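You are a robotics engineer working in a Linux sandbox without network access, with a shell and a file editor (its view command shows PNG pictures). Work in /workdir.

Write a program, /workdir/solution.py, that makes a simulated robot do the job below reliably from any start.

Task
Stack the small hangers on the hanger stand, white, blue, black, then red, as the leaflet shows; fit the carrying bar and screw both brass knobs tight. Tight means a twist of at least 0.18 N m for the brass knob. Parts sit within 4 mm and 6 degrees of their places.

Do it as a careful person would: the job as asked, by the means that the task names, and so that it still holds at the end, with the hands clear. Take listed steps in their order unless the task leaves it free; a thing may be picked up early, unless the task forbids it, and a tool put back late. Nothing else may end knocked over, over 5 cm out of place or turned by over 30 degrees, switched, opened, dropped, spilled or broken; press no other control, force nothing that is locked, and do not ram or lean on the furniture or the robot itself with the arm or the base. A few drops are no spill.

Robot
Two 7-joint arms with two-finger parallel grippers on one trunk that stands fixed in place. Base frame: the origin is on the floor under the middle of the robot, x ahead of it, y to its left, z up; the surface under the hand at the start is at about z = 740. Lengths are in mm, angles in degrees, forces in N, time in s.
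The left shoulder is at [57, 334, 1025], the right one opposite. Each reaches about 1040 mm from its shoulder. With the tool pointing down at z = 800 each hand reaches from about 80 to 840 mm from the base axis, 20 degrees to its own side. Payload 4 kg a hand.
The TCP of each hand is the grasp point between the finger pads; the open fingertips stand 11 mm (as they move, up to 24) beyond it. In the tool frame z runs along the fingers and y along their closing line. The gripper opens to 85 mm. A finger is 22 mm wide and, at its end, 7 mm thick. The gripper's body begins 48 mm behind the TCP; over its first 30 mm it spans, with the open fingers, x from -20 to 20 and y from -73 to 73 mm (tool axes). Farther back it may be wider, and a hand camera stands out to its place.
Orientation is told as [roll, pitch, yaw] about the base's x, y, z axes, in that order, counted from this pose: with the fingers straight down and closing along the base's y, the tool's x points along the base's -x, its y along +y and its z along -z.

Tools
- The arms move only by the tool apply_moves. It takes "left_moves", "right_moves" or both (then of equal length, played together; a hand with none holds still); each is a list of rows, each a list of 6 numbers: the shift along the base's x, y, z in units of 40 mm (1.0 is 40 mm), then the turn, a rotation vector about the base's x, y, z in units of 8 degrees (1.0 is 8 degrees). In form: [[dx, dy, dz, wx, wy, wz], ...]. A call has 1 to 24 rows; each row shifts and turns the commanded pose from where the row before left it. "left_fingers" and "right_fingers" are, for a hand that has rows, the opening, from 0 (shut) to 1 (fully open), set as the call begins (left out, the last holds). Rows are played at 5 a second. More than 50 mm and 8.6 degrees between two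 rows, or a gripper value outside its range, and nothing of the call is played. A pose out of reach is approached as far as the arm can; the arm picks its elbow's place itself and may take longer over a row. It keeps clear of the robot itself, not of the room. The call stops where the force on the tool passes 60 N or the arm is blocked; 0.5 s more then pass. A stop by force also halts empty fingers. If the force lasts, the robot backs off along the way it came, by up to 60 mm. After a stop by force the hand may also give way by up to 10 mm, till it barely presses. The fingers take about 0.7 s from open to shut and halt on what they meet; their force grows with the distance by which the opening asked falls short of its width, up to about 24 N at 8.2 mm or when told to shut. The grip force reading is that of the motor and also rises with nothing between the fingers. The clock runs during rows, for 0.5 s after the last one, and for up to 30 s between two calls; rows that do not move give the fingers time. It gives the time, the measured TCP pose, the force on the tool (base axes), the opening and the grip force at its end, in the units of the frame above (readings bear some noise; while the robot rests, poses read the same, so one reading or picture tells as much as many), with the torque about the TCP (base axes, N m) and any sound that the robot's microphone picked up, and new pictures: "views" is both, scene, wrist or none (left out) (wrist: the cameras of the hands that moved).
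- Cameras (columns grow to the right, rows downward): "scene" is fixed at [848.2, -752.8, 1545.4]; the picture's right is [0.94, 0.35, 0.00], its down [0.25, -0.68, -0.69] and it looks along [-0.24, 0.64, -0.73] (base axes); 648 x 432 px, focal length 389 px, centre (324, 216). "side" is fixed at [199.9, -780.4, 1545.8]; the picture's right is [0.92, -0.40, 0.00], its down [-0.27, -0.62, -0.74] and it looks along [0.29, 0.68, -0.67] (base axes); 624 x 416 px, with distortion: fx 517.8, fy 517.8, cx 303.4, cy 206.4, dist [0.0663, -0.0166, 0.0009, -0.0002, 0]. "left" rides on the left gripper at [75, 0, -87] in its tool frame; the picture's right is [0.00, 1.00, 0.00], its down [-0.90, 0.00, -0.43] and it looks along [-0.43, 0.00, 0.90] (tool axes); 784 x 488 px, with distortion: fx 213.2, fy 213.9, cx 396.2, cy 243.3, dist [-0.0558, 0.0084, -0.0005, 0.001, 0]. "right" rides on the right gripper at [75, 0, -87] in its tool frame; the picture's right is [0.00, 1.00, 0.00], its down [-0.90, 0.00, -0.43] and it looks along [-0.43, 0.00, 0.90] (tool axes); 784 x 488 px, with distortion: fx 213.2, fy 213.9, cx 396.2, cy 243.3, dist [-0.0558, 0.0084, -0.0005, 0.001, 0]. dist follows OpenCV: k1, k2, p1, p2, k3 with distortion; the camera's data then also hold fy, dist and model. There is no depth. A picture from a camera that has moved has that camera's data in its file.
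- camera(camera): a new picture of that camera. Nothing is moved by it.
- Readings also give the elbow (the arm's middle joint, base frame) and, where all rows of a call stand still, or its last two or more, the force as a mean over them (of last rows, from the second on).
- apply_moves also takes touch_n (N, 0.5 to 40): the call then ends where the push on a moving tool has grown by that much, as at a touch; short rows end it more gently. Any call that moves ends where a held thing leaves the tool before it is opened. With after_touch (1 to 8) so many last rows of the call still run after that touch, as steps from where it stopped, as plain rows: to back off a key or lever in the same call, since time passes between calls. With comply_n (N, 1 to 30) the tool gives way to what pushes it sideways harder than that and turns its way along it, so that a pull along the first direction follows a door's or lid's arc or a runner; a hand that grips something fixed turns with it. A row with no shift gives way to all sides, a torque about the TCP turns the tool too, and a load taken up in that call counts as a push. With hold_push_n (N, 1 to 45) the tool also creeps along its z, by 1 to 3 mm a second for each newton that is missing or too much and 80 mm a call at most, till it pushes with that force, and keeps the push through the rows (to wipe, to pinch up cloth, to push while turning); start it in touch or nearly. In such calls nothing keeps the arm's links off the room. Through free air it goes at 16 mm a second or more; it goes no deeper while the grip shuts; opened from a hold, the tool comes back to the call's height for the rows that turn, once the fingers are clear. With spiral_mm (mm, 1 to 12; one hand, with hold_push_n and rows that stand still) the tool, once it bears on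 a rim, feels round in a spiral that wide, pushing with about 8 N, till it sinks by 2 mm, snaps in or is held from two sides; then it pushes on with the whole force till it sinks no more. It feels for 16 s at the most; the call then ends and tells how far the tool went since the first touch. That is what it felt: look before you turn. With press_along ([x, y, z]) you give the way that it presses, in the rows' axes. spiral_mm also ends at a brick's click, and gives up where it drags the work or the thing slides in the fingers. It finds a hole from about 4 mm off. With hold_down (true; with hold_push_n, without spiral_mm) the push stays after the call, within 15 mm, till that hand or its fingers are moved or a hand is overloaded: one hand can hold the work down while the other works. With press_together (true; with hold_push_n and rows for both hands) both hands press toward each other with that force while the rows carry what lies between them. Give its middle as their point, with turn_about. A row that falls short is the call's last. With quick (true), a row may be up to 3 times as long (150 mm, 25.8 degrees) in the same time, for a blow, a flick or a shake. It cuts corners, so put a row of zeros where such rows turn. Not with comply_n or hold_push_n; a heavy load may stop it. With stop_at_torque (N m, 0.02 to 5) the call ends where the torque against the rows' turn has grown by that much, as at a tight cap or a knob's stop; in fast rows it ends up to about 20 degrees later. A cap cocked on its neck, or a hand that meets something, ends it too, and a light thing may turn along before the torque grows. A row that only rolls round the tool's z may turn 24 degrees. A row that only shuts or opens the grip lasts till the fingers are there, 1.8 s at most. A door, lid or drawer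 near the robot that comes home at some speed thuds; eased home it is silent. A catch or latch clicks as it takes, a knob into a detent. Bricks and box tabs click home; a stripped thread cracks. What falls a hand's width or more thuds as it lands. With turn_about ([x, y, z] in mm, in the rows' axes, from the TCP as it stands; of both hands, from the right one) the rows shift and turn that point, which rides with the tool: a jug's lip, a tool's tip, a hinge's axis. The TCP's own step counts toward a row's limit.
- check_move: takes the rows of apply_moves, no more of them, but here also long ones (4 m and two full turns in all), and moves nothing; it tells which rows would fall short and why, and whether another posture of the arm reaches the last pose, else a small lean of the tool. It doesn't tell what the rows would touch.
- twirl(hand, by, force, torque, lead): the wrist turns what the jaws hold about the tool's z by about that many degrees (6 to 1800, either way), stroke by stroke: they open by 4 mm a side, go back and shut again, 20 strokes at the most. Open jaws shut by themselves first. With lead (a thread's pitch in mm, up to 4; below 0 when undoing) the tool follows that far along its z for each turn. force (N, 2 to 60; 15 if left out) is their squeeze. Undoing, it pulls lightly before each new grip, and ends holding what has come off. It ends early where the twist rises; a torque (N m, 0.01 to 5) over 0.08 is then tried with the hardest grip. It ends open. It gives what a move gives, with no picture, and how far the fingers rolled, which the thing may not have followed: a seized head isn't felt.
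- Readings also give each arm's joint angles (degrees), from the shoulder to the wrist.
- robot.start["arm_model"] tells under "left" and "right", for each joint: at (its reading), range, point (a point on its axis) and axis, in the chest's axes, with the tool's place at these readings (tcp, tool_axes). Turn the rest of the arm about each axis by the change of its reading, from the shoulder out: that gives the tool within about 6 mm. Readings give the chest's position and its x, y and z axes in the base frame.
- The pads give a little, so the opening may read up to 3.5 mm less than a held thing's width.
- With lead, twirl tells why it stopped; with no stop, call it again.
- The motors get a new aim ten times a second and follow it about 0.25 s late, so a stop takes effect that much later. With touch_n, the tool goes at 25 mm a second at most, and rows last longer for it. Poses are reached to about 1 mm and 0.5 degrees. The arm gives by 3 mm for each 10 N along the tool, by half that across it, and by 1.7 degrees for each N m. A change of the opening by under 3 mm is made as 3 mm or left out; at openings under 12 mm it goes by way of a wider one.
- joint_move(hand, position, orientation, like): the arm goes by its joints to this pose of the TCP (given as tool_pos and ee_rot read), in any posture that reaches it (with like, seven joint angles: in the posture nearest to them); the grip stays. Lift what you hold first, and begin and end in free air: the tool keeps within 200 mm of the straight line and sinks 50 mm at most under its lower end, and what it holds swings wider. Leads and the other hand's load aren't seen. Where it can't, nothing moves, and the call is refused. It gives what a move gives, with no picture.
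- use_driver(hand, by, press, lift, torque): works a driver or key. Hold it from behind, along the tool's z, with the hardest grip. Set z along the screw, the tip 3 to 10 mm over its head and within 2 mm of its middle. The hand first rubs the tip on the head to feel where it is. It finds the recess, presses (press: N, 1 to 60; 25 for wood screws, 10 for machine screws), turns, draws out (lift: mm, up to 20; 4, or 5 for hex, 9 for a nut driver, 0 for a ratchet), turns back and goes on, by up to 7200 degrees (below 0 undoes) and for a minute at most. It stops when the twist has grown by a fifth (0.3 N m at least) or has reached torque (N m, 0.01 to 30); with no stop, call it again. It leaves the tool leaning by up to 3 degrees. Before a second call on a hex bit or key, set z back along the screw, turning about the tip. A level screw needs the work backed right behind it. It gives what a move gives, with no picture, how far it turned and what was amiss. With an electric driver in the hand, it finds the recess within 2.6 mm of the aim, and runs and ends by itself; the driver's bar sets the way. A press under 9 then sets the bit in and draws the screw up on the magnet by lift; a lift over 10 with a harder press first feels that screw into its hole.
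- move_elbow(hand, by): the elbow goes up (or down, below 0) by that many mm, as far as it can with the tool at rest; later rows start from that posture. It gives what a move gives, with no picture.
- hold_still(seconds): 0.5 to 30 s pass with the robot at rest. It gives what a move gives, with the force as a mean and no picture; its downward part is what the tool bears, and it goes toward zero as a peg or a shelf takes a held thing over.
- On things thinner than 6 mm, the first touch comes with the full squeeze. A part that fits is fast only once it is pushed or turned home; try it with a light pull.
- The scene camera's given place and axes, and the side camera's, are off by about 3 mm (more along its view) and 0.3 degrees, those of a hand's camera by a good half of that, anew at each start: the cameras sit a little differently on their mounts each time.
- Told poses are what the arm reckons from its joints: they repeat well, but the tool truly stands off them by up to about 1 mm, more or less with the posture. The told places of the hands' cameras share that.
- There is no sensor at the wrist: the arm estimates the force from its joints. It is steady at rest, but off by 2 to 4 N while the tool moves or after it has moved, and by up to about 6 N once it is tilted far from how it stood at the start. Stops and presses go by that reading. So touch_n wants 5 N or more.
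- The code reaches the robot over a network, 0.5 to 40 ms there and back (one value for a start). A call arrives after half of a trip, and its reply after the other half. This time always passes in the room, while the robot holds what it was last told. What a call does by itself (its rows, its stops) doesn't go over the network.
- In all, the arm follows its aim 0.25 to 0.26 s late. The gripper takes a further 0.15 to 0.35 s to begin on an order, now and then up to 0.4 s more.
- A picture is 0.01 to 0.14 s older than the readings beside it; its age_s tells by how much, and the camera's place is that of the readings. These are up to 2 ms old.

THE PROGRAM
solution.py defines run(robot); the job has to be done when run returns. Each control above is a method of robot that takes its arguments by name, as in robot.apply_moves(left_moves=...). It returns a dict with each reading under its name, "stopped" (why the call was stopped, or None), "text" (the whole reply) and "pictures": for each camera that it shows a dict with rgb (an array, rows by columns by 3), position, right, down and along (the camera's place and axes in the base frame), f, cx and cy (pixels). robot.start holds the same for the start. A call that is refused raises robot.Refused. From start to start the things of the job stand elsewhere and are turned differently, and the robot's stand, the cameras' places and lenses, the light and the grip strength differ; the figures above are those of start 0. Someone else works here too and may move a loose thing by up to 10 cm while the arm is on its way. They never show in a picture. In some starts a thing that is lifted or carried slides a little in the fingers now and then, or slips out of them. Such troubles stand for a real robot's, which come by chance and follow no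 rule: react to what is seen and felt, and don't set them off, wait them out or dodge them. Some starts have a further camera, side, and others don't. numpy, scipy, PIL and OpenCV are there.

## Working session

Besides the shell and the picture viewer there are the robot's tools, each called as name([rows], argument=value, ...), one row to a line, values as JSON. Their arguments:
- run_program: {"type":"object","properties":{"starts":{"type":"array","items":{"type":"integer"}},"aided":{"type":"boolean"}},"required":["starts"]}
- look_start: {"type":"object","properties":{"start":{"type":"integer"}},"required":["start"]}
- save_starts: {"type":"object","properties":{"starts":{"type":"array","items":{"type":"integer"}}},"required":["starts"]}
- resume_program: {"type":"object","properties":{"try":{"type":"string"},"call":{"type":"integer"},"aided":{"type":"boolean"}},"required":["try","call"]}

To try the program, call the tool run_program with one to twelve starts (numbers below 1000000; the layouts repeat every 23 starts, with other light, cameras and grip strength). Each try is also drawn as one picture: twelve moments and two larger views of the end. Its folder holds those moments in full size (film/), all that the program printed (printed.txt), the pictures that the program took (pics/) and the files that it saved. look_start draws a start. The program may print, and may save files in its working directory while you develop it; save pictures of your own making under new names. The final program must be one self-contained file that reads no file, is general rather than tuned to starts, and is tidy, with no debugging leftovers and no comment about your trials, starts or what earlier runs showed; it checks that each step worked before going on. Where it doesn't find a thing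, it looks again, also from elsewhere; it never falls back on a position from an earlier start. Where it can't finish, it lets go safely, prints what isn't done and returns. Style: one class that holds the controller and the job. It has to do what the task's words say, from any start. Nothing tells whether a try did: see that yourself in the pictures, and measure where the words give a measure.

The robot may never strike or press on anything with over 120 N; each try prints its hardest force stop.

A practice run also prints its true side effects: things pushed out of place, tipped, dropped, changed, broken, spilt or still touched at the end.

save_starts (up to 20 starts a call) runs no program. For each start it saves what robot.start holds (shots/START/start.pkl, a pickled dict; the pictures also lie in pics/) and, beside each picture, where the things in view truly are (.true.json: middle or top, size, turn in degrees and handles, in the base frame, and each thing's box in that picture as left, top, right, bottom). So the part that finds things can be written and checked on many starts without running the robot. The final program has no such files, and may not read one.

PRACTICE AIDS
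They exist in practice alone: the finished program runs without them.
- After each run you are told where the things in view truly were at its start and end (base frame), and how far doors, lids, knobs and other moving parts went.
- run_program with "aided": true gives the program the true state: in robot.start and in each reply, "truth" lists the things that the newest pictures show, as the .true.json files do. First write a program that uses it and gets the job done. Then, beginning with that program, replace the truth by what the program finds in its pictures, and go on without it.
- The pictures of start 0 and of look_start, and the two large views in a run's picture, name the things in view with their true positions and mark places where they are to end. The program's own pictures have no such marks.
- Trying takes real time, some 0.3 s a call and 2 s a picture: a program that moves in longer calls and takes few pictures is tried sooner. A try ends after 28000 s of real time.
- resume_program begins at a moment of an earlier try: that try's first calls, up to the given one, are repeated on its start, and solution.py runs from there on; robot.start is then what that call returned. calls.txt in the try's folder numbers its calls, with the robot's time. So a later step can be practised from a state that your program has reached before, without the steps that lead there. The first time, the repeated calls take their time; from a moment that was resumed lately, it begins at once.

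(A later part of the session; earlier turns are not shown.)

```bash
cd /workdir; cat src/g_job.py src/z_run.py
```

```text
    # ------------------------------------------------------------------ handling parts

    def seat(self, name, post=1):
        """A part's frame in the stand's when it is in place."""
        if name in HANGERS:
            return self.frame(z=PLATE + HEIGHT['hanger'] * HANGERS.index(name))
        return self.frame(z=SHOULDER) if name == 'bar' else self.frame(post * POST, 0, SHOULDER + HEIGHT['bar'])

    def apart(self, name, f, g):
        """How far (mm) and by how much of a turn (degrees) two frames of a part differ."""
        change = np.linalg.inv(f) @ g
        turn = 0 if name in KNOBS else np.abs([self.heading(twin) for twin in self.twins(name, change)]).min()
        return np.linalg.norm(change[:3, 3]), max(turn, self.lean(change))

    def lower(self, hand, pose, pace=4):
        """Comes down gently till the pose or a touch. Returns the height that is left."""
        self.move(hand, pose, pace=pace, touch_n=7, rest=1)
        return self.pose(hand)[2] - pose[2]

    def lift_off(self, hand):
        """Lifts the load straight up, or first draws it out from under what overhangs it. Returns the way."""
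        low = self.shifted(hand, z=2.5)

        def cost(path):
            poses = self.steps(path, 3, 5)
            room = self.room(poses, WIDTH[self.kind(self.load[0])], load=self.load).min()
            return np.linalg.norm(path[1] - low) / 20 + 3 * max(4 - room, 0) + 3 * self.strain(hand, poses).max()

        outs = [low + np.r_[length * np.cos(angle), length * np.sin(angle), 0, 0, 0, 0]
                for length in (0, 12, 25, 40) for angle in np.radians(range(0, 360 if length else 1, 45))]
        way = min(([low, out, out + (0, 0, 42, 0, 0, 0)] for out in outs), key=cost)
        self.move(hand, *way, pace=10)
        return way

    def pick(self, name, hand, grip, twin):
        """Takes a part from where it lies. Returns False if it has to be planned anew."""
        kind, expected = self.kind(name), self.twins(name, self.where[name])[twin]
        taking = self.grips[kind][0][grip]
        self.tried.append((name, hand, grip))
        self.travel(hand, self.pose_for(hand, self.frame(z=45) @ expected @ taking), OPENING[kind])
        found = self.locate(name, hand, 130)
        shift, turn = self.apart(name, expected, found)
        if shift > 8 or turn > 5:
            self.tried.pop()
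            return False
        source = min(self.twins(name, found), key=lambda f: np.linalg.norm(f - expected))
        pose = self.pose_for(hand, source @ taking)
        self.settle(hand, pose + (0, 0, 26, 0, 0, 0))
        if self.lower(hand, pose) > 2.5:
            raise RuntimeError(f'the fingers met something over the {name}')
        if not -3.5 < self.grip(hand, 0) - WIDTH[kind] < 3:
            raise RuntimeError(f'the fingers did not close on the {name}')
        x, _, z = (np.linalg.inv(self.tool(self.pose(hand))) @ source @ taking)[:3, 3]
        self.load = name, self.frame(x, 0, z) @ np.linalg.inv(taking)
        del self.where[name]
        way = self.lift_off(hand)
        if self.measure_load(self.look(hand), False) is not None:
            return True
        for back in (way[1], way[0], pose):
            self.lower(hand, back)
        self.let_go(hand, 45)
        self.locate(name, hand, 130)
        return False

    def over(self, hand, goal, rise):
        """The hand's pose that holds its load so high over the goal."""
        return self.pose_for(hand, self.frame(z=rise) @ goal @ np.linalg.inv(self.load[1]))

    def let_go(self, hand, rise):
        kind = self.kind(self.load[0])
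        self.where[self.load[0]] = self.tool(self.pose(hand)) @ self.load[1]
        self.load = None
        self.grip(hand, OPENING[kind])
        self.move(hand, self.shifted(hand, z=rise), pace=15)

    def put_down(self, hand, goal):
        """Lays the load on the table."""
        name = self.load[0]
        self.travel(hand, self.over(hand, goal, 45))
        if self.measure_load(self.look(hand), False) is not None:
            self.move(hand, self.over(hand, goal, 12), pace=15)
        self.lower(hand, self.over(hand, goal, -.5))
        self.let_go(hand, 45)
        self.locate(name, hand, 60)

    def aim(self, hand, seat):
        """Brings the load over the studs. Returns its goal, from pictures that show it together with the stand."""
        rise = STUD + 12 - seat[2, 3]
        for _ in range(4):
            self.travel(hand, self.viewpoint(hand, self.over(hand, self.where['stand'] @ seat, rise)))
            far = self.look(hand)
            self.measure_load(far)
            before = self.where['stand']
            stand = self.find('stand', [far], 130)
            if stand is None:
                raise RuntimeError('the stand is not where it was')
            if self.apart('stand', before, stand)[0] > 15:
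                continue
            self.travel(hand, self.over(hand, stand @ seat, rise))
            near = self.look(hand)
            self.measure_load(near)
            _, _, share = self.fit('stand', stand, [near], (1.5, 1.5, 1, .1, .1, .5))
            if share > .35:
                self.note('stand', self.fit('stand', stand, [far, near], ON_TABLE, radii=(2, 1.5, 1.5))[0])
                return self.where['stand'] @ seat
        raise RuntimeError('the stand cannot be measured')

    def next_shift(self, holes, misses):
        """The shift from the goal that most likely brings a part's holes (places along its x) over the studs.

        Each of the misses is a shift that failed, with which of the holes went on.
        """
        def fit(shifts):
            x, y, yaw = (errors[:, None, None] - shifts[:, None]).T
            return 1 / (1 + np.exp(4 * (np.hypot(x, y + np.radians(yaw) * np.array(holes)[:, None, None]) - 1)))

        steps = np.arange(-3.5, 3.6, .5)
        errors = np.array(list(itertools.product(steps, steps, (0, -.3, .3, -.6, .6) if any(holes) else (0,))))
        belief = np.exp(-((errors / (1.4, 1.1, .3)) ** 2).sum(1) / 2)
        for shift, went_on in misses:
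            chance = fit(np.array([(*shift[:2, 3], self.heading(shift))]))[:, 0]
            belief *= (np.where(np.array(went_on)[:, None], chance, 1 - chance) + .05).prod(0)
        x, y, yaw = errors[(fit(errors).prod(0) @ belief).argmax()]
        return self.frame(x, y, yaw=yaw)

    def thread_on(self, hand, seat, misses):
        """Lowers a hanger or the bar over both posts to its seat. Returns False, lifted clear, if it catches."""
        name, goal = self.load[0], self.aim(hand, seat)
        depth, pace, tilt = (SHOULDER - 20, 4, 3) if name in HANGERS else (STUD - 9, 2, 2.2)
        aim = goal @ self.next_shift((POST, -POST), misses)
        self.settle(hand, self.over(hand, aim, STUD + 6 - seat[2, 3]))
        top = self.shifted(hand, z=9)
        short = self.lower(hand, self.over(hand, aim, depth - seat[2, 3]), pace)
        shift = np.linalg.inv(goal) @ self.tool(self.pose(hand)) @ self.load[1]
        self.measure_load(self.look(hand), False)
        now = self.tool(self.pose(hand)) @ self.load[1]
        away, turn = self.apart(name, self.frame(z=depth - seat[2, 3]) @ aim, now)
        if short <= 2 and turn <= tilt and away <= 5:
            beyond = self.shifted(hand, z=goal[2, 3] - now[2, 3] - 8)
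            for _ in range(2):
                short = self.lower(hand, beyond, 2.5)
                if 2 < short < 12:
                    return True
        misses.append((shift, [turn > tilt and now[2, 0] * end < 0 for end in (1, -1)]))
        self.move(hand, top, pace=4)
        return False

    def confirm(self, hand, name, seat):
        """Makes sure that a part is in its seat, if need be from more than one place."""
        for back in (0, 50, -40):
            pose = self.pose_for(hand, self.frame(z=abs(back) / 2) @ self.tool(self.pose(hand)) @ self.frame(back))
            if back and self.strain(hand, pose[None])[0] < 1:
                self.travel(hand, pose)
            view = self.look(hand)
            if back or name in KNOBS:
                self.find('stand', [view], 40)
            if self.in_seat(name, seat, [view]):
                self.seated[name], self.where[name] = seat, self.where['stand'] @ seat
                return
        raise RuntimeError(f'the {name} is not seen in its place')

    def mount_flat(self, hand, seat):
        name, misses = self.load[0], []
        while not self.thread_on(hand, seat, misses):
            if len(misses) == 6:
                raise RuntimeError(f'the {name} does not go over the posts')
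        self.let_go(hand, max(45, STUD - 30 - seat[2, 3]))
        self.confirm(hand, name, seat)

    def find_stud(self, hand, seat):
        """A knob's seat as a close picture of its stud shows it, or None."""
        goal = self.where['stand'] @ seat
        above = self.tool(self.over(hand, goal, STUD + 15 - seat[2, 3]))
        poses = self.unwrapped(hand, self.poses_of(np.array([above @ self.frame(-back) for back in (40, 30, 20, 10, 0)])))
        self.travel(hand, poses[np.maximum(self.strain(hand, poses), 1).argmin()])
        view = self.look(hand)
        self.measure_load(view)
        starts = [self.frame(x, y) @ goal for x, y in itertools.product((0, -2.5, 2.5), repeat=2)]
        f, count, share = self.fit('stud', goal, [view], (3, 3, .3, .01, .01, .01), starts, tuple(self.where),
                                   radii=(3, 2, 2, 1.5, 1.5, 1.5))
        return f if share > .55 and count > 10 else None

    def start_knob(self, hand, seat):
        """Tries the knob in the hand on its stud, spot by spot, till it drops on."""
        for _ in range(3):
            goal = self.find_stud(hand, seat)
            if goal is None:
                rough = self.aim(hand, seat)
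                goal = self.find_stud(hand, seat)
                goal = rough if goal is None else goal
            misses = []
            while len(misses) < 7:
                aim = goal @ self.next_shift((0,), misses)
                self.settle(hand, self.over(hand, aim, STUD + 3 - seat[2, 3]))
                if self.lower(hand, self.over(hand, aim, 4), 1.5) < 5.8:
                    return
                misses.append((np.linalg.inv(goal) @ self.tool(self.pose(hand)) @ self.load[1], [False]))
            self.move(hand, self.shifted(hand, z=14), pace=8)
        raise RuntimeError(f'the {self.load[0]} does not go on its stud')

    def tighten(self, hand, name, seat):
        """Turns the knob between the open fingers till the twist has risen twice with the thread run down."""
        rolled, stops = 0, 0
        while stops < 2 and rolled < 2.5 * THREAD:
            x, y, _, _, _, yaw = self.pose(hand)
            self.move(hand, np.array([x, y, TABLE + seat[2, 3] + TIP + 6, 0, 0, yaw]), rest=1)
            stopped = self.call('twirl', hand=hand, by=180 if stops >= 1 else 720, force=30, torque=TWIST, lead=PITCH)
            rolled += max(abs(self.last['fingers rolled']), 30)
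            if stopped:
                stops += 1 if rolled > THREAD and 'torque' in stopped else .4
        self.move(hand, self.shifted(hand, z=45), pace=15, gap=OPENING['knob'])
        self.confirm(hand, name, seat)
        self.tight.add(name)

    def return_to_knob(self, name):
        """Brings an open hand around a knob that sits on its stud. Returns the hand."""
        goal = self.where[name]
        costs = {hand: self.put_costs(hand, name, goal)[0] for hand in HANDS}
        hand = min(HANDS, key=lambda h: costs[h].min())
        pose = self.pose_for(hand, self.twins(name, goal)[costs[hand].argmin()] @ self.grips['knob'][0][0])
        self.travel(hand, pose + (0, 0, 45, 0, 0, 0), OPENING['knob'])
        pose[:2] = self.place(self.locate('stand', hand, 40), self.seated[name][:3, 3])[:2]
        self.settle(hand, pose + (0, 0, 34, 0, 0, 0))
        if self.lower(hand, pose + (0, 0, 3, 0, 0, 0)) > 3:
            raise RuntimeError(f'the fingers met something over the {name}')
        return hand

    def mount_knob(self, hand, seat):
        name = self.load[0]
        self.start_knob(hand, seat)
        self.where[name], self.load = self.where['stand'] @ seat, None
        self.grip(hand, OPENING['knob'])
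        self.tighten(hand, name, seat)

    def slide(self, name, hand, pose, shift):
        """Draws a part over the table: the stand held by a post, another with the shut fingers pressed on its top."""
        expected, held = self.where[name], name == 'stand'
        gap, rise = (OPENING['stand'], 70) if held else (0, 45)
        self.travel(hand, pose + (0, 0, rise, 0, 0, 0), gap)
        found = self.locate(name, hand, 130)
        away, turn = self.apart(name, expected, found)
        if away > 8 or turn > 4:
            return
        pose = pose + np.r_[found[:2, 3] - expected[:2, 3], 0, 0, 0, 0]
        if held:
            self.lower(hand, pose)
            self.grip(hand, 0)
        else:
            self.settle(hand, pose + (0, 0, 10, 0, 0, 0))
            self.move(hand, pose - (0, 0, 2.5, 0, 0, 0), pace=3, rest=1)
        self.move(hand, self.shifted(hand, *shift), pace=5, rest=1)
        self.grip(hand, gap)
        self.move(hand, self.shifted(hand, z=rise + 5), pace=15)
        self.note(name, self.frame(*shift) @ found)
        self.locate(name, hand, 130)

    # ------------------------------------------------------------------ the job

    def shortfall(self, stand, margin):
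        """By how much the arms are too short to stand upright over the two studs."""
        poses = np.c_[self.place(stand, [(x, 0, STUD + 42) for x in (POST, -POST)]), np.zeros((2, 3))]
        return np.maximum(margin - np.max([self.posture(hand, poses)[0] for hand in HANDS], 0), 0).sum()

    def bring_stand(self):
        """Draws the stand a little nearer by a post if the knobs could not be turned where it is."""
        for _ in range(4):
            stand = self.where['stand']
            if 'bar' in self.seated or self.shortfall(stand, 11) == 0:
                return
            options, least = [], min(6, self.spare_room('stand', stand) - 1)
            for x, angle, length in itertools.product((POST, -POST), np.radians(range(0, 360, 20)), (15, 25, 35, 45)):
                shift = length * np.array([np.cos(angle), np.sin(angle), 0])
                lead, trail = self.place(stand, [(x, 0, 0), (-x, 0, 0)])
                along = (lead + shift - trail) * np.sign(x)
                after = self.frame(*lead + shift, yaw=np.degrees(np.arctan2(along[1], along[0]))) @ self.frame(-x)
                if shift @ (lead - trail) > -.3 * length * POST and self.spare_room('stand', after) > least:
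                    options.append((self.shortfall(after, 18) + length / 5, (x, 0, SHOULDER - 27), shift))
            for cost, spot, shift in sorted(options, key=lambda option: option[0])[:20]:
                plan = self.draw_plan('stand', [spot], shift)
                if plan[0] < np.inf and cost < self.shortfall(stand, 18):
                    self.slide('stand', *plan[1:], shift)
                    break

    def ease(self, name, put_costs, cost):
        """Slides a hanger or the bar to where it is taken at less than this cost. Returns whether there is such a place."""
        spots = [(0, -13, 10), (0, 64, 10)] if name in HANGERS else [(x, 0, 13) for x in (0, 45, -45, 90, -90)]
        options = [(self.choose(name, self.frame(*shift) @ self.where[name], put_costs)[0] + 1 + np.linalg.norm(shift) / 150,
                    shift) for shift in self.slides(name, 150)]
        for after, shift in sorted(options, key=lambda option: option[0]):
            plan = self.draw_plan(name, spots, shift) if after < cost else (np.inf,)
            if plan[0] < np.inf:
                self.slide(name, *plan[1:], shift)
                return True
        return False

    def relay(self, name, put_costs):
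        """Carries a part to a free place from which it can be taken to its seat."""
        headings = [0] if name in KNOBS else range(0, 360, 45)
        for goal in itertools.islice(self.free_places(name, headings), 40):
            if self.choose(name, goal, put_costs)[0] < 4:
                plan = self.choose(name, self.where[name], {h: self.put_costs(h, name, goal) for h in HANDS})
                if plan[0] < np.inf:
                    if self.pick(name, *plan[1:4]):
                        self.put_down(plan[1], self.twins(name, goal)[plan[4]])
                    return
        raise RuntimeError(f'the {name} cannot be reached')

    def set_upright(self, name):
        """Turns a knob that has tipped over back onto its foot, if need be by way of its side."""
        for _ in range(6):
            self.examine(name)
            if self.lean(self.where[name]) < 20:
                return
            goals = [self.knob_at(place, lean, yaw) for place in itertools.islice(self.free_places(name, [0], 90), 0, 16, 4)
                     for lean, yaw in ((0, 0), (85, 90), (85, -90))]
            plans = [self.choose(name, self.where[name], {h: self.put_costs(h, name, goal) for h in HANDS}) for goal in goals]
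            plan, goal = min(zip(plans, goals), key=lambda option: option[0][0] + self.lean(option[1]) / 15)
            if plan[0] < np.inf and self.pick(name, *plan[1:4]):
                self.put_down(plan[1], self.twins(name, goal)[plan[4]])
        raise RuntimeError(f'the {name} could not be set upright')

    def fetch(self, name, seat):
        """Gets a part into a hand that can take it to its seat. Returns the hand, and the seat as it will be met."""
        for _ in range(7):
            put_costs = {hand: self.put_costs(hand, name, self.where['stand'] @ seat) for hand in HANDS}
            plan = self.choose(name, self.where[name], put_costs)
            if plan[0] > 4.5 and name not in KNOBS and self.ease(name, put_costs, plan[0]):
                continue
            if plan[0] == np.inf:
                self.relay(name, put_costs)
            elif self.pick(name, *plan[1:4]):
                return plan[1], self.twins(name, seat)[plan[4]]
        raise RuntimeError(f'the {name} could not be taken')

    def free_posts(self):
        taken = [np.sign(self.seated[knob][0, 3]) for knob in KNOBS if knob in self.seated]
        return [post for post in (1, -1) if post not in taken]

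    def seat_for(self, name):
        """A part's seat; for a knob one that is free, and best so that each knob is near the hand that needs it."""
        stand = self.where['stand']
        toward = (self.where[name] - self.where.get(KNOBS[name == KNOBS[0]], stand))[1, 3] * stand[1, 0]
        return self.seat(name, max(self.free_posts(), key=lambda post: post * toward))

    def clear_way(self, name):
        """Moves away a knob that lies where the hangers are to hang over the stand, or close by the bar."""
        for knob in KNOBS:
            if name in (HANGERS[0], 'bar') and knob in self.where:
                f = self.where['stand' if name in HANGERS else name]
                if self.distance(name, f, self.where[knob][:3, 3]) < 40:
                    goal = self.where['stand'] @ self.seat_for(knob)
                    self.relay(knob, {hand: self.put_costs(hand, knob, goal) for hand in HANDS})

    def install(self, name):
        if name not in self.where:
            self.survey()
        if name not in self.seated:
            if name in KNOBS and self.setbacks:
                self.set_upright(name)
            self.bring_stand()
            self.clear_way(name)
            hand, seat = self.fetch(name, self.seat_for(name))
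            (self.mount_knob if name in KNOBS else self.mount_flat)(hand, seat)
        elif name in KNOBS and name not in self.tight:
            self.tighten(self.return_to_knob(name), name, self.seated[name])

    def free_hands(self):
        """Lays down what a hand still holds and takes both hands out of the way."""
        for hand in sorted(HANDS, key=lambda h: self.pose(h)[2]):
            if not self.holds(hand):
                self.load = None
                self.grip(hand, max(self.last[hand + '_finger_gap'] + 8, 28) if self.pose(hand)[2] < 900 else 30)
            self.move(hand, self.shifted(hand, z=np.clip(905 - self.pose(hand)[2], 0, 130 if self.load else 60)), pace=10)
            if self.load:
                self.lay_aside(hand)
            self.park(hand)

    def lay_aside(self, hand):
        """Lays the load on the nearest free place."""
        name = self.load[0]
        now = self.tool(self.pose(hand)) @ self.load[1]
        places = itertools.islice(self.free_places(name, self.heading(now) + np.array([0, 45, -45, 90, -90])), 60)
        goal = min(places, key=lambda f: np.linalg.norm(f[:2, 3] - now[:2, 3]) / 300 + self.visit_costs(
            hand, (f @ np.linalg.inv(self.load[1]))[None], 45, OPENING[self.kind(name)], ())[0])
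        self.put_down(hand, goal)

    def withdraw(self):
        """Leaves the hands empty and clear; a load that can't be carried off is set down where it is."""
        for last_resort in (False, False, True):
            try:
                hand = min(HANDS, key=lambda h: self.pose(h)[2])
                if last_resort and self.holds(hand):
                    self.lower(hand, self.shifted(hand, z=TABLE + TIP - self.pose(hand)[2]))
                    self.let_go(hand, 60)
                return self.free_hands()
            except (RuntimeError, self.robot.Refused) as trouble:
                self.report(trouble)

    def undone(self):
        return [name for name in ORDER if name not in (self.tight if name in KNOBS else self.seated)]

    def report(self, trouble):
        print(f'At {self.last["time"]:.0f} s: {trouble}.')

    def run(self):
        """Does the job, and after a setback looks things over and takes it up again."""
        while self.undone() and self.setbacks.count(self.undone()[0]) < TRIES:
            try:
                if self.setbacks:
                    self.free_hands()
                self.survey()
                for name in self.undone():
                    self.install(name)
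            except (RuntimeError, self.robot.Refused) as trouble:
                self.report(trouble)
                self.setbacks.append(self.undone()[0])
        self.withdraw()
        print('Not done: ' + ', '.join(self.undone()) if self.undone() else 'All parts are seated and both knobs are tight.')


def run(robot):
    Caddy(robot).run()
```

```bash
cd /workdir; cat tmp/dbg.py; echo ------; cat tmp/inj.py; echo -----; cat tmp/lg.sh; cat tmp/pv.py; cat tmp/sub.py
```

```text
import pickle, sys, time, traceback
np.set_printoptions(precision=1, suppress=True, linewidth=200)
def P6(f): return np.r_[f[:3,3],Rotation.from_matrix(f[:3,:3]).as_euler('xyz',degrees=True)]
class Dev(Caddy):
    n=0; k=0
    def __init__(s,robot):
        s.log=open('log.txt','w'); super().__init__(robot); s.worst=0; s.truth=[]
    def say(s,*a): print(f"[{s.n} t{s.last['time']:.0f}]",*a,file=s.log,flush=True)
    def call(s,control,**a):
        st=super().call(control,**a); s.n+=1; l=s.last
        h=a.get('hand') or ('left' if 'left_moves' in a else 'right')
        s.worst=max(s.worst,l['left_elbow'][1] if s.n>3 else 0)
        s.say('   .',control,h,len(a.get(h+'_moves',[])),s.read_pose(l,h),'F',np.array(l[h+'_force']),'Tz',l[h+'_ft_torque'][2],'gap',l[h+'_finger_gap'],l[h+'_grip_force'],'q7',l[h+'_joint angles'][6],'%.0f'%s.posture(h,s.pose(h)[None])[2][0],'el',np.array(l[h+'_elbow']),st or '',l.get('fingers rolled',''),[x for x in l['text'].split('\n') if 'sound' in x or 'heard' in x or 'microph' in x] or '')
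        if l.get('truth'): s.truth=l['truth']
        if control=='twirl' or 'spiral_mm' in a: s.say('TEXT',{k:v for k,v in l.items() if not k.startswith(('left','right','chest','pict','truth','text'))},[x for x in l['text'].split('\n') if not x.startswith(('left','right','chest','time'))])
        return st
    def make_view(s,reply,hand):
        v=super().make_view(reply,hand); s.k+=1; v['id']=s.k
        pickle.dump(dict(reply={k:x for k,x in reply.items() if k!='text'},hand=hand,mount=s.mount[hand],mounts=dict(s.mount),wall=s.wall,where=dict(s.where),load=s.load,seated=dict(s.seated),setbacks=list(s.setbacks),tight=set(s.tight),call=s.n),open(f'v{s.k:03}.pkl','wb'))
        return v
    def err(s,name,f):
        kind=s.kind(name)
        if kind=='stud':
            T=[t for t in s.truth if t['name']=='hanger stand']
            if not T: return ''
            P=s.place(s.frame(*T[0]['centre'][:2],740,yaw=T[0]['yaw']),[(122,-28,108),(-122,-28,108)])-f[:3,3]
            return f'err {-P[np.linalg.norm(P,axis=1).argmin()]}'
        nm={'hanger':'small hanger','knob':'brass knob','bar':'carrying bar','stand':'hanger stand'}[kind]
        c=s.place(f,{'hanger':(0,60.5,5),'knob':(0,0,11),'bar':(0,0,6),'stand':(0,28,60)}[kind])
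        T=[t for t in s.truth if t['name']==nm]
        if not T: return ''
        t=min(T,key=lambda t:np.linalg.norm(c-t['centre']))
        return f"err {c-t['centre']} {0 if kind=='knob' else (s.heading(f)-t['yaw']+90)%180-90:.1f} tilt {t['tilt']}"
    def fit(s,name,prior,views,*a,**k):
        f,c,sh=super().fit(name,prior,views,*a,**k)
        s.say(' fit',sys._getframe(1).f_code.co_name,name,[v['id'] for v in views],P6(f),'d',P6(np.linalg.inv(prior)@f),f'n{c:.0f} sh{sh:.2f}',s.err(name,f))
        return f,c,sh
    def match(s,kind,*a,**k):
        f,sc=super().match(kind,*a,**k); s.say(' match',kind,P6(f),f'{sc:.2f}'); return f,sc
    def pick(s,name,hand,grip,twin):
        s.say('PICK',name,hand,s.poses_of(s.grips[s.kind(name)][0][grip])[0]); return super().pick(name,hand,grip,twin)
    def next_shift(s,holes,misses):
        r=super().next_shift(holes,misses)
        if misses: s.say('MISS',P6(misses[-1][0]),misses[-1][1],'next',P6(r))
        return r
    def find_stud(s,hand,seat):
        s.goal=super().find_stud(hand,seat); return s.goal
    def start_knob(s,hand,seat):
        super().start_knob(hand,seat)
        if s.goal is not None: s.say('DROPPED at',(s.tool(s.pose(hand))@s.load[1]-s.goal)[:3,3]@s.tool(s.pose(hand))[:3,:3])
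    def report(s,t):
        tb=traceback.extract_tb(t.__traceback__); s.say('TROUBLE',t,[x.name for x in tb if x.name!='g'][1:]); str(t).startswith('inj') or print(f'!{s.n}',str(t)[:90]); s.nt=getattr(s,'nt',0)+1
        if s.nt>=s.maxt: raise SystemError('stop')
    maxt=4
def wrapm(n):
    def g(s,*a,**k):
        s.say(n.upper(),*[x if not isinstance(x,np.ndarray) or x.ndim<2 else P6(x) for x in a if not isinstance(x,(dict,list))]); r=getattr(Caddy,n)(s,*a,**k)
        if n in('thread_on','in_seat','lower'): s.say(n,'->',r)
        return r
    setattr(Dev,n,g)
for n in('tighten','slide','relay','aim','thread_on','confirm','in_seat','install','survey','lower','put_down','free_hands','examine','set_upright'):
    if hasattr(Caddy,n): wrapm(n)
def run(robot):
    d=Dev(robot); t0=time.process_time()
    try: d.run()
    except Exception as e:
        d.say(traceback.format_exc()); print('EXC',repr(e))
    print('seated',len(d.seated),'tight',len(d.tight),'wall',d.wall,'elbow gap',round(d.wall-d.worst),'cpu',round(time.process_time()-t0))
------

class Inj(Dev):
    maxt=16; parts=ORDER; times=1
    def __init__(s,robot):
        super().__init__(robot); s.dropped=[]; s.count=None
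        s.rng=np.random.default_rng(int(abs(robot.start['left_tool_pos'][0])*10)+SEED)
    def pick(s,name,*a):
        r=super().pick(name,*a)
        s.count=int(s.rng.integers(1,SPAN)) if r and name in s.parts and s.dropped.count(name)<s.times else None
        return r
    def move(s,hand,*path,**k):
        if s.load and s.count is not None and sys._getframe(1).f_code.co_name=='follow':
            if s.count>=len(path): s.count-=len(path)
            else:
                name=s.load[0]; n=s.count; s.count=None; s.dropped.append(name)
                if n: super().move(hand,*path[:n],pace=45)
                s.say('INJECT',name,P6(s.tool(s.pose(hand))@s.load[1]))
                try: super().move(hand,*path[n:n+4],pace=45,gap=WIDTH[s.kind(name)]+14,rest=3)
                finally: s.grip(hand,0)
                raise RuntimeError('inj '+name)
        return super().move(hand,*path,**k)
def run(robot):
    d=Inj(robot); t0=time.process_time()
    try: d.run()
    except Exception as e:
        d.say(traceback.format_exc()); print('EXC',repr(e))
    print('seated',len(d.seated),'tight',len(d.tight),'cpu',round(time.process_time()-t0))
SEED=0; SPAN=16
-----
#!/bin/bash
# usage: lg.sh run from to  -> compact log incl. calls
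awk -v a=${2:-0} -v b=${3:-99999} '{ if (match($0,/^\[[0-9]+/)) n=substr($0,2,RLENGTH-1)+0; if (n>=a && n<=b) print }' /workdir/runs/$1/log.txt | sed -E 's/ +/ /g; s/\[ /[/g; s/ \]/]/g; s/apply_moves //; s/ el \[[^]]*\]//' | cut -c1-${W:-190}
# usage: pv.py run id [id..] [--crop] : overlays of pickled views
exec(open('/workdir/tmp/off.py').read())
import pickle
def loadv(run,i):
    d=pickle.load(open(f'/workdir/runs/{run}/v{i:03}.pkl','rb'))
    c=blank(); c.mount[d['hand']]=d['mount']; c.where=d['where']; c.seated=d['seated']; c.load=d['load']; c.wall=700
    v=c.make_view(d['reply'],d['hand'])
    return c,v,d
if __name__=='__main__':
    run=sys.argv[1]; ims=[]
    for i in sys.argv[2:]:
        c,v,d=loadv(run,int(i))
        im=d['reply']['pictures'][d['hand']]['rgb'][:,:,::-1].copy()
        ims.append(im)
    n=len(ims); 
    if n%2: ims.append(ims[0]*0)
    cv2.imwrite('/workdir/tmp/a.png',np.vstack([np.hstack(ims[i:i+2]) for i in range(0,len(ims),2)]))
def sub(f,a,b):
    f='/workdir/'+f; s=open(f).read(); assert s.count(a)==1,(f,a,s.count(a)); open(f,'w').write(s.replace(a,b))
def method(f,name,new):
    import re
    f='/workdir/'+f; s=open(f).read()
    m=re.search(r'^(    @\w+\n)?    def %s\(.*?(?=^    def |^    @|^    # ---|\Z)'%name,s,re.S|re.M); assert m,name
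    tail=m.end()==len(s)
    open(f,'w').write(s[:m.start()]+(new.strip('\n')+('\n' if tail else '\n\n') if new.strip() else '')+s[m.end():])
```

```bash
cd /workdir; grep -n -v "apply_moves\|^ *call\|CALL" runs/027_start8/log.txt | cut -c1-200 | head -150
```

```text
1:[0 t0] SURVEY
3:[2 t8]    . joint_move left 0 [ 469.   240.5 1039.9    0.1   -0.4   30.1] F [1.3 1.8 0.3] Tz -0.03 gap 85.3 0.2 q7 136.0 137 el [ 173.8  317.9 1429.9]   
10:[9 t19]    . move_elbow left 0 [ 289.8  415.6 1079.9    0.    -0.3 -169.9] F [ 0.7 -0.7  0.8] Tz 0.01 gap 29.6 0.1 q7 3.4 11 el [ -11.8  349.8 1438.8]   
18:[16 t32]  match leaflet [866.  81. 740.   0.   0. -90.] 0.90
19:[16 t32]  match stand [587.  87. 740.   0.   0.   3.] 0.83
20:[16 t32]  fit find stand [3, 4, 7, 8] [583.4  84.6 738.4   0.   -0.    4.4] d [-3.8 -2.2 -1.6  0.  -0.   1.4] n465 sh0.61 err [ 1.2  1.5 -1.6] 0.4 tilt 0
21:[16 t32]  match bar [815.  81. 740.   0.   0. -99.] 0.89
22:[16 t32]  fit find bar [3, 4, 7, 8] [813.4  76.9 739.   -0.   -0.  -97.2] d [ 4.3 -0.9 -1.  -0.  -0.   1.8] n246 sh0.59 err [-2.6 -1.1 -1. ] -0.2 tilt 0
23:[16 t32]  match hanger [ 596. -180.  740.    0.    0.   81.] 0.92
24:[16 t32]  fit find white [3, 4, 7, 8] [ 597.1 -179.   739.4   -0.     0.1   80.6] d [ 1.2 -0.9 -0.6 -0.   0.1 -0.4] n485 sh0.77 err [-0.6 -1.1 -0.6] 0.6 tilt 0
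25:[16 t32]  match hanger [704. 450. 740.   0.   0. -93.] 0.94
26:[16 t32]  fit find blue [3, 4, 7, 8] [704.4 450.9 741.7   0.    0.  -92.3] d [-0.9  0.3  1.7  0.   0.   0.7] n285 sh0.85 err [0.8 0.4 1.7] -0.3 tilt 0
27:[16 t32]  match hanger [ 446.  453.  740.    0.    0. -102.] 0.92
28:[16 t32]  fit find black [3, 4, 7, 8] [ 445.5  452.3  740.9   -0.1    0.1 -102.1] d [ 0.8 -0.4  0.9 -0.1  0.1 -0.1] n341 sh0.96 err [1.6 0.5 0.9] -0.1 tilt 0
29:[16 t32]  match hanger [ 686. -243.  740.    0.    0.  -81.] 0.89
30:[16 t32]  fit find red [3, 4, 7, 8] [ 688.3 -244.8  740.8   -0.    -0.   -82.2] d [ 2.1  2.   0.8 -0.  -0.  -1.2] n453 sh0.81 err [-1.8  0.4  0.8] -0.2 tilt 0
31:[16 t32]  match knob [698. -42. 740.   0.   0.   0.] 0.95
32:[16 t32]  fit find first knob [3, 4, 7, 8] [699.8 -42.6 738.1  -0.    0.    0.1] d [ 1.8 -0.6 -1.9 -0.   0.   0.1] n138 sh0.69 err [ 1.8  0.4 -1.9] 0.0 tilt 0
33:[16 t32]  match knob [449. 249. 740.   0.   0.   0.] 0.78
34:[16 t32]  fit find second knob [3, 4, 7, 8] [449.9 247.1 739.3   0.   -0.   -0. ] d [ 0.9 -1.9 -0.7  0.  -0.  -0. ] n36 sh0.67 err [ 0.9  1.1 -0.7] 0.0 tilt 0
35:[16 t32] INSTALL white
36:[16 t32] PICK white right [  0.  -13.   25.5   0.    0.  180. ]
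41:[20 t42]  match hanger [ 581. -273.  740.    0.    0.   81.] 0.37
42:[20 t42]  fit find white [9] [ 596.1 -177.2  739.9   -0.    -0.    80.1] d [ 1.6  1.2 -0.1 -0.  -0.  -0.5] n83 sh0.20 err [17.5 98.2 -0.1] 0.1 tilt 0
43:[20 t42]  fit find white [9] [ 579.2 -273.9  740.8   -0.    -0.    80.2] d [-1.2  1.6  0.8 -0.  -0.  -0.8] n150 sh0.98 err [0.6 1.4 0.8] 0.2 tilt 0
44:[20 t42] PICK white right [  0.  -13.   25.5   0.    0.  180. ]
47:[22 t45]  match hanger [ 578. -276.  740.    0.    0.   81.] 0.78
48:[22 t45]  fit find white [10] [ 578.9 -274.9  740.2    0.    -0.1   80.3] d [-1.   0.1  0.2  0.  -0.1  0.1] n379 sh0.93 err [0.3 0.4 0.2] 0.3 tilt 0
49:[22 t45]  fit find white [10] [ 578.9 -274.9  740.2    0.    -0.1   80.3] d [ 1.3 -0.7  0.2  0.  -0.1 -0.7] n379 sh0.93 err [0.3 0.4 0.3] 0.3 tilt 0
52:[24 t48] LOWER right [ 591.8 -277.1  765.5    0.     0.   -99.7]
54:[25 t50] lower -> 0.20000000000004547
58:[28 t54]  fit measure_load white [11] [ 579.5 -274.6  783.9    0.    -0.4   80.1] d [-0.   0.1 -0.2  0.4 -0.4  0.2] n381 sh0.98 err [ 0.9  0.7 -0.1] 0.1 tilt 0
59:[28 t54] THREAD_ON right [ 0.  0. 20.  0.  0.  0.]
60:[28 t54] AIM right [ 0.  0. 20.  0.  0.  0.]
62:[29 t56] INJECT white [ 579.3 -274.9  823.6    0.    -0.4   80.1]
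65:[31 t60] TROUBLE inj white ['install', 'mount_flat', 'thread_on', 'aim', 'travel', 'follow', 'move']
66:[31 t60] FREE_HANDS
74:[38 t70] SURVEY
93:[56 t104]  match leaflet [866.  81. 740.   0.   0. -90.] 0.89
94:[56 t104]  match stand [587.  87. 740.   0.   0.   3.] 0.82
95:[56 t104]  fit find stand [12, 13, 14, 15] [582.4  84.5 739.2  -0.   -0.    4.4] d [-0.9  0.  -0.8 -0.  -0.   0. ] n451 sh0.60 err [ 0.2  1.4 -0.8] 0.4 tilt 0
96:[56 t104]  fit find stand [12, 13, 14, 15] [582.8  84.5 739.3   0.   -0.    4.3] d [-4.4 -2.3 -0.7  0.  -0.   1.3] n449 sh0.59 err [ 0.6  1.4 -0.7] 0.3 tilt 0
97:[56 t104]  match bar [815.  81. 740.   0.   0. -99.] 0.89
98:[56 t104]  fit find bar [12, 13, 14, 15] [813.2  77.4 739.1  -0.    0.  -97.1] d [ 3.9 -1.2 -0.9 -0.   0.   1.9] n245 sh0.59 err [-2.8 -0.6 -0.9] -0.1 tilt 0
99:[56 t104]  match hanger [ 563. -231.  740.    0.    0.   72.] 0.90
100:[56 t104]  fit find white [12, 13, 14, 15] [ 564.3 -227.5  739.7   -0.1    0.    72.4] d [ 3.7 -0.1 -0.3 -0.1  0.   0.4] n503 sh0.78 err [ 0.6  1.8 -0.4] 0.4 tilt 0
101:[56 t104]  match hanger [ 563. -231.  740.    0.    0.   72.] 0.90
102:[56 t104]  match hanger [ 557. -231.  740.    0.    0.   72.] 0.53
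103:[56 t104]  match hanger [ 572. -204.  740.    0.    0.   72.] 0.34
104:[56 t104]  match hanger [ 620. -510.  740.    0.    0.  -90.] 0.31
105:[56 t104]  match hanger [788. -27. 740.   0.   0. -90.] 0.32
106:[56 t104]  fit fallen_fits white [12, 13, 14, 15] [ 563.2 -230.9  740.    -2.1    0.5   72.1] d [  2.   -5.9 -20.   -2.1   0.5   0.1] n540 sh0.84 err [-0.4 -1.2 -2.2] 0.1 tilt 0
107:[56 t104]  fit fallen_fits white [12, 13, 14, 15] [ 563.3 -230.9  740.    -2.1    0.5   72.1] d [ -3.3  -5.9 -19.9  -2.1  12.5   0.1] n539 sh0.84 err [-0.4 -1.3 -2.3] 0.1 tilt 0
108:[56 t104]  fit fallen_fits white [12, 13, 14, 15] [ 563.3 -230.9  740.    -2.1    0.5   72.1] d [  7.2  -5.9 -19.   -2.1 -11.5   0.1] n541 sh0.84 err [-0.4 -1.2 -2.2] 0.1 tilt 0
109:[56 t104]  fit fallen_fits white [12, 13, 14, 15] [ 563.2 -231.   740.    -2.2    0.4   72.1] d [  2.    2.1 -31.   12.8   0.4   0.2] n538 sh0.84 err [-0.5 -1.3 -2.3] 0.1 tilt 0
110:[56 t104]  fit fallen_fits white [12, 13, 14, 15] [ 563.3 -231.   740.    -2.2    0.4   72.1] d [ -3.3   2.  -30.9  13.1  12.    3.4] n536 sh0.83 err [-0.4 -1.3 -2.3] 0.1 tilt 0
111:[56 t104]  fit fallen_fits white [12, 13, 14, 15] [ 563.3 -230.9  740.    -2.2    0.5   72.1] d [  7.2   1.9 -30.1  13.1 -11.1  -2.9] n539 sh0.84 err [-0.4 -1.2 -2.3] 0.1 tilt 0
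112:[56 t104]  fit fallen_fits white [12, 13, 14, 15] [ 563.3 -230.9  739.9   -2.     0.5   72.1] d [  2.1 -10.9  -7.3 -17.    0.5  -0.1] n541 sh0.84 err [-0.4 -1.2 -2.2] 0.1 tilt 0
113:[56 t104]  fit fallen_fits white [12, 13, 14, 15] [ 563.3 -230.9  739.9   -2.     0.5   72.1] d [ -3.2 -10.8  -7.2 -17.3  12.1  -3.2] n542 sh0.84 err [-0.4 -1.2 -2.2] 0.1 tilt 0
114:[56 t104]  fit fallen_fits white [12, 13, 14, 15] [ 563.3 -230.8  739.9   -2.     0.6   72.1] d [  7.3 -10.6  -6.4 -17.3 -11.    3.1] n542 sh0.84 err [-0.4 -1.1 -2.1] 0.1 tilt 0
115:[56 t104]  fit fallen_fits white [12, 13, 14, 15] [ 563.2 -231.   740.    -2.3    0.4   72.1] d [-0.2  0.   0.1 -0.2 -0.1 -0. ] n534 sh0.83 err [-0.5 -1.3 -2.3] 0.1 tilt 0
116:[56 t104]  fit fallen_fits white [12, 13, 14, 15] [ 563.3 -230.9  740.    -2.1    0.5   72.1] d [ 0.2 -0.2 -0.  -2.1  0.5  0.1] n539 sh0.84 err [-0.4 -1.3 -2.3] 0.1 tilt 0
117:[56 t104]  fit fallen_fits white [12, 13, 14, 15] [ 563.3 -231.   740.    -2.2    0.4   72.1] d [-0.9 -0.2  0.1 -2.1 12.4  0.1] n539 sh0.84 err [-0.4 -1.3 -2.3] 0.1 tilt 0
118:[56 t104]  fit fallen_fits white [12, 13, 14, 15] [ 563.3 -230.9  740.    -2.1    0.5   72.1] d [  1.2  -0.2   0.1  -2.1 -11.5   0.1] n539 sh0.84 err [-0.4 -1.2 -2.2] 0.1 tilt 0
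119:[56 t104]  fit fallen_fits white [12, 13, 14, 15] [ 563.3 -231.   740.    -2.2    0.4   72.1] d [  0.1   2.4 -10.2  12.8   0.4   0.2] n537 sh0.84 err [-0.4 -1.3 -2.3] 0.1 tilt 0
120:[56 t104]  fit fallen_fits white [12, 13, 14, 15] [ 563.3 -231.   740.    -2.2    0.4   72.1] d [ -0.9   2.4 -10.2  13.1  11.9   3.4] n537 sh0.84 err [-0.5 -1.3 -2.3] 0.1 tilt 0
121:[56 t104]  fit fallen_fits white [12, 13, 14, 15] [ 563.3 -231.   740.    -2.2    0.5   72.1] d [  1.2   2.4 -10.1  13.1 -11.2  -2.9] n538 sh0.84 err [-0.4 -1.3 -2.3] 0.1 tilt 0
122:[56 t104]  fit fallen_fits white [12, 13, 14, 15] [ 563.3 -230.9  740.    -2.     0.5   72.1] d [  0.2  -0.1  10.6 -17.    0.5  -0.1] n540 sh0.84 err [-0.4 -1.2 -2.1] 0.1 tilt 0
123:[56 t104]  fit fallen_fits white [12, 13, 14, 15] [ 563.3 -230.9  740.    -2.     0.5   72.1] d [ -0.9  -0.1  10.6 -17.3  12.1  -3.2] n541 sh0.84 err [-0.4 -1.2 -2.2] 0.1 tilt 0
124:[56 t104]  fit fallen_fits white [12, 13, 14, 15] [ 563.3 -230.8  739.9   -2.     0.5   72.1] d [  1.3  -0.1  10.7 -17.3 -11.    3.1] n542 sh0.84 err [-0.4 -1.1 -2.2] 0.1 tilt 0
125:[56 t104]  fit fallen_fits white [12, 13, 14, 15] [ 563.2 -231.   740.1   -2.3    0.4   72.1] d [-0.2  0.   0.1 -0.3 -0.1  0. ] n533 sh0.83 err [-0.5 -1.3 -2.3] 0.1 tilt 0
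126:[56 t104]  match hanger [704. 450. 740.   0.   0. -93.] 0.92
127:[56 t104]  fit find blue [12, 13, 14, 15] [704.5 450.7 741.    0.    0.  -92.4] d [-0.7  0.4  1.   0.   0.   0.6] n283 sh0.83 err [0.9 0.2 1. ] -0.4 tilt 0
128:[56 t104]  match hanger [ 446.  453.  740.    0.    0. -102.] 0.90
129:[56 t104]  fit find black [12, 13, 14, 15] [ 445.4  452.2  740.2   -0.     0.  -102.2] d [ 0.9 -0.4  0.2 -0.   0.  -0.2] n333 sh0.96 err [1.5 0.4 0.2] -0.2 tilt 0
130:[56 t104]  match hanger [ 686. -243.  740.    0.    0.  -81.] 0.89
131:[56 t104]  fit find red [12, 13, 14, 15] [ 688.4 -245.   740.8    0.    -0.   -82.2] d [ 2.3  2.1  0.8  0.  -0.  -1.2] n436 sh0.78 err [-1.6  0.2  0.8] -0.2 tilt 0
132:[56 t104]  match knob [698. -42. 740.   0.   0.   0.] 0.95
133:[56 t104]  fit find first knob [12, 13, 14, 15] [698.2 -43.6 738.4   0.    0.    0. ] d [ 0.2 -1.6 -1.6  0.   0.   0. ] n119 sh0.64 err [ 0.2 -0.6 -1.6] 0.0 tilt 0
134:[56 t104]  match knob [449. 249. 740.   0.   0.   0.] 0.75
135:[56 t104]  fit find second knob [12, 13, 14, 15] [445.3 246.2 739.8   0.    0.    0.1] d [-3.7 -2.8 -0.2  0.   0.   0.1] n30 sh0.64 err [-3.7  0.2 -0.2] 0.0 tilt 0
136:[56 t104] INSTALL white
137:[56 t104] PICK white right [-25.  -13.   25.5   0.    0.  180. ]
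141:[59 t118]  match hanger [ 563. -231.  740.    0.    0.   72.] 0.73
142:[59 t118]  fit find white [16] [ 563.6 -229.4  742.3   -2.2    0.4   72.3] d [ 1.7  0.   2.3  0.  -0.   0.2] n342 sh0.83 err [-0.2  0.1 -0.1] 0.3 tilt 0
143:[59 t118]  fit find white [16] [ 563.3 -229.3  740.4    0.    -0.1   72.4] d [ 1.7  0.3  0.4  0.  -0.1  0.4] n408 sh0.99 err [-0.4  0.1  0.4] 0.4 tilt 0
146:[61 t121] LOWER right [ 568.1 -257.   765.5    0.     0.  -107.6]
148:[62 t123] lower -> -0.39999999999997726
152:[65 t128]  fit measure_load white [17] [ 563.5 -229.8  784.3   -0.    -0.3   72.3] d [-0.6  0.2 -0.4  0.4 -0.1  0.2] n384 sh0.97 err [-0.1 -0.4  0.3] 0.3 tilt 0
153:[65 t128] THREAD_ON right [ 0.  0. 20.  0.  0.  0.]
154:[65 t128] AIM right [ 0.  0. 20.  0.  0.  0.]
158:[68 t132]  fit measure_load white [18] [585.7  39.3 937.9  -0.1  -0.1   4.7] d [ 0.  -0.1 -0.3  0.1 -0.  -0. ] n325 sh0.82 err [-0.2 -0.4 -0.2] 0.7 tilt 0
159:[68 t132]  match stand [584.  84. 740.   0.   0.   3.] 0.70
160:[68 t132]  fit find stand [18] [581.7  82.8 738.8   0.   -0.    4.5] d [-0.7 -1.6 -1.2  0.  -0.   0.1] n178 sh0.73 err [-0.4 -0.2 -1.2] 0.5 tilt 0
161:[68 t132]  fit find stand [18] [581.8  82.8 738.9   0.   -0.    4.5] d [-2.3 -1.1 -1.1  0.  -0.   1.5] n178 sh0.73 err [-0.4 -0.3 -1.1] 0.5 tilt 0
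164:[70 t136]  fit measure_load white [19] [582.7  82.7 872.6   0.   -0.    4.2] d [-0.   0.  -0.1 -0.  -0.  -0. ] n340 sh0.85 err [ 0.3 -1.  -0.4] 0.2 tilt 0
165:[70 t136]  fit aim stand [19] [581.8  82.3 739.5  -0.   -0.    4.6] d [ 0.  -0.5 -0.5 -0.  -0.   0.1] n117 sh0.67 err [-0.5 -0.8 -0.6] 0.6 tilt 0
166:[70 t136]  fit aim stand [18, 19] [581.9  82.6 738.9  -0.   -0.    4.5] d [ 0.1 -0.3 -1.1 -0.  -0.   0. ] n284 sh0.69 err [-0.3 -0.5 -1.1] 0.5 tilt 0
169:[72 t140] LOWER right [ 559.1   67.9  841.1    0.4   -0.1 -175.7] 4
171:[73 t143] lower -> 1.1236290661395287
173:[74 t144]  fit measure_load white [20] [581.9  82.8 816.   -0.2   0.    4.2] d [-0.  -0.   0.  -0.2 -0.  -0. ] n362 sh0.91 err [ 0.5 -0.9 -1.2] 0.2 tilt 0
174:[74 t144] LOWER right [ 559.1   68.2  778.1    0.4   -0.2 -176. ] 2.5
177:[76 t152] lower -> 7.001808534777183
178:[76 t152] thread_on -> True
181:[78 t155] CONFIRM right white [ 0.  0. 20.  0.  0.  0.]
183:[79 t156] IN_SEAT white [ 0.  0. 20.  0.  0.  0.]
184:[79 t156] in_seat -> True
185:[79 t156] INSTALL blue
186:[79 t156] PICK blue left [  0.  -13.   25.5   0.    0.  180. ]
190:[83 t163]    . move_elbow right 0 [ 290.1 -479.2 1079.4    0.2    0.3  170. ] F [1.7 0.1 0.6] Tz -0.02 gap 30.7 0.1 q7 11.0 22 el [  -4.  -373.1 1438.9]   
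194:[86 t168]  match hanger [704. 450. 740.   0.   0. -93.] 0.78
195:[86 t168]  fit find blue [22] [702.7 450.5 741.1  -0.   -0.  -92.3] d [ 0.3 -1.7  1.1 -0.  -0.   0. ] n370 sh0.90 err [-0.8  0.   1.1] -0.3 tilt 0
196:[86 t168]  fit find blue [22] [702.7 450.5 741.2  -0.   -0.  -92.3] d [-0.4 -1.3  1.2 -0.  -0.   0.7] n371 sh0.90 err [-0.8  0.1  1.2] -0.3 tilt 0
199:[88 t171] LOWER left [ 689.7  451.   765.5    0.     0.  -272.3]
201:[89 t173] lower -> 0.7999999999999545
205:[92 t178]  fit measure_load blue [23] [702.2 450.1 785.1   0.1  -0.3 -92.4] d [ 0.3  0.   0.4  0.4 -0.4 -0. ] n376 sh0.97 err [-1.4  0.6  1.2] -0.4 tilt 0
206:[92 t178] THREAD_ON left [ 0.  0. 30.  0.  0.  0.]
207:[92 t178] AIM left [ 0.  0. 30.  0.  0.  0.]
209:[93 t179] INJECT blue [675.3 387.5 820.9   0.3  -0.4 -69.8]
212:[95 t183] TROUBLE inj blue ['install', 'mount_flat', 'thread_on', 'aim', 'travel', 'follow', 'move']
213:[95 t183] FREE_HANDS
221:[102 t194] SURVEY
227:[108 t205]    . move_elbow left 0 [ 670.5  240.3 1010.5    0.   -20.    29.8] F [-0.6  1.4 -1.5] Tz -0.09 gap 85.3 0.1 q7 140.1 129 el [ 273.9  223.  1371.2]   
239:[120 t227]    . move_elbow right 0 [ 531.7 -327.1 1035.7    0.1  -12.7  -88. ] F [ 1.7 -1.3  1.9] Tz -0.1 gap 30.4 0.0 q7 86.5 80 el [ 223.  -280.  1409.1]   
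242:[122 t231]  match leaflet [866.  81. 740.   0.   0. -90.] 0.88
243:[122 t231]  match hanger [581.  84. 740.   0.   0.   3.] 0.78
244:[122 t231]  fit find stand [24, 25, 26, 27] [582.9  84.4 738.6  -0.    0.    4.3] d [ 1.1  1.7 -1.4 -0.   0.  -0.2] n417 sh0.63 err [ 0.8  1.3 -1.4] 0.3 tilt 0
245:[122 t231]  fit find stand [24, 25, 26, 27] [582.7  84.4 738.5  -0.   -0.    4.3] d [ 1.7  0.3 -1.5 -0.  -0.   1.3] n416 sh0.63 err [ 0.6  1.4 -1.5] 0.3 tilt 0
246:[122 t231]  match bar [812.  78. 740.   0.   0. -99.] 0.89
247:[122 t231]  fit find bar [24, 25, 26, 27] [813.1  77.  738.8  -0.   -0.  -97.1] d [ 0.8  1.2 -1.2 -0.  -0.   1.9] n249 sh0.60 err [-2.9 -1.  -1.2] -0.1 tilt 0
248:[122 t231]  match hanger [668. 366. 740.   0.   0. -60.] 0.94
249:[122 t231]  fit find blue [24, 25, 26, 27] [668.7 366.8 741.2   0.    0.  -61.1] d [-0.4  1.   1.2  0.   0.  -1.1] n364 sh0.78 err [0.7 0.1 1.3] -0.1 tilt 0
250:[122 t231]  match hanger [668. 366. 740.   0.   0. -60.] 0.94
251:[122 t231]  match hanger [659. 354. 740.   0.   0. -60.] 0.66
252:[122 t231]  match hanger [647. 333. 740.   0.   0. -60.] 0.33
253:[122 t231]  match hanger [635. 315. 740.   0.   0. -60.] 0.31
254:[122 t231]  match hanger [710. 291. 740.   0.   0. 144.] 0.22
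255:[122 t231]  fit fallen_fits blue [24, 25, 26, 27] [672.  367.1 735.4   1.9   3.2 -59.6] d [ -4.9  17.8 -24.6   1.9   3.2   0.4] n372 sh0.79 err [ 3.2  1.3 -2.7] 1.4 tilt 0
256:[122 t231]  fit fallen_fits blue [24, 25, 26, 27] [671.9 367.4 735.3   1.9   3.  -59.7] d [-11.2  17.9 -23.    2.   15.    0.3] n367 sh0.78 err [ 3.2  1.5 -2.7] 1.3 tilt 0
257:[122 t231]  fit fallen_fits blue [24, 25, 26, 27] [672.  367.  735.4   1.9   3.4 -59.5] d [  1.5  17.8 -25.    1.7  -8.6   0.5] n368 sh0.78 err [ 3.2  1.3 -2.7] 1.5 tilt 0
258:[122 t231]  fit fallen_fits blue [24, 25, 26, 27] [672.  367.2 735.5   1.8   3.2 -59.6] d [ -4.9  26.2 -29.3  16.8   3.    1.2] n369 sh0.78 err [ 3.2  1.4 -2.6] 1.4 tilt 0
259:[122 t231]  fit fallen_fits blue [24, 25, 26, 27] [667.6 366.2 743.2  -0.1  -0.6 -61.4] d [-10.7  19.7 -21.1  14.9  11.3   1.6] n371 sh0.81 err [-0.3 -0.7  3.2] -0.4 tilt 0
260:[122 t231]  fit fallen_fits blue [24, 25, 26, 27] [672.1 367.  735.4   1.8   3.5 -59.4] d [  1.5  26.3 -29.6  16.8  -8.4  -1.6] n369 sh0.78 err [ 3.2  1.3 -2.7] 1.6 tilt 0
261:[122 t231]  fit fallen_fits blue [24, 25, 26, 27] [672.1 367.3 735.1   2.    3.2 -59.6] d [ -4.9  11.  -18.1 -13.1   3.2  -0.4] n373 sh0.79 err [ 3.3  1.5 -2.8] 1.4 tilt 0
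262:[122 t231]  fit fallen_fits blue [24, 25, 26, 27] [671.9 367.3 735.3   2.    3.  -59.7] d [-11.1  11.4 -16.3 -13.5  14.6  -3.6] n368 sh0.78 err [ 3.2  1.5 -2.6] 1.3 tilt 0
263:[122 t231]  fit fallen_fits blue [24, 25, 26, 27] [672.  367.2 735.3   2.    3.2 -59.5] d [  1.4  10.8 -18.3 -13.3  -8.3   2.7] n368 sh0.78 err [ 3.2  1.4 -2.6] 1.5 tilt 0
264:[122 t231]  fit fallen_fits blue [24, 25, 26, 27] [672.  367.2 735.4   1.9   3.2 -59.6] d [ 1.1  4.3 -7.9  2.   3.8  1.8] n372 sh0.78 err [ 3.2  1.4 -2.7] 1.4 tilt 0
265:[122 t231]  fit fallen_fits blue [24, 25, 26, 27] [672.1 367.5 735.1   1.9   3.1 -59.6] d [ 0.8  4.3 -4.9  1.9  3.1  0.4] n373 sh0.79 err [ 3.3  1.6 -2.9] 1.4 tilt 0
266:[122 t231]  fit fallen_fits blue [24, 25, 26, 27] [671.9 367.7 735.1   2.1   2.8 -59.7] d [-1.6  4.3 -4.8  2.1 14.8  0.3] n371 sh0.79 err [ 3.2  1.8 -2.8] 1.3 tilt 0
267:[122 t231]  fit fallen_fits blue [24, 25, 26, 27] [672.1 367.3 735.1   1.9   3.2 -59.5] d [ 2.9  4.2 -4.5  1.8 -8.8  0.5] n370 sh0.78 err [ 3.3  1.6 -2.9] 1.5 tilt 0
```

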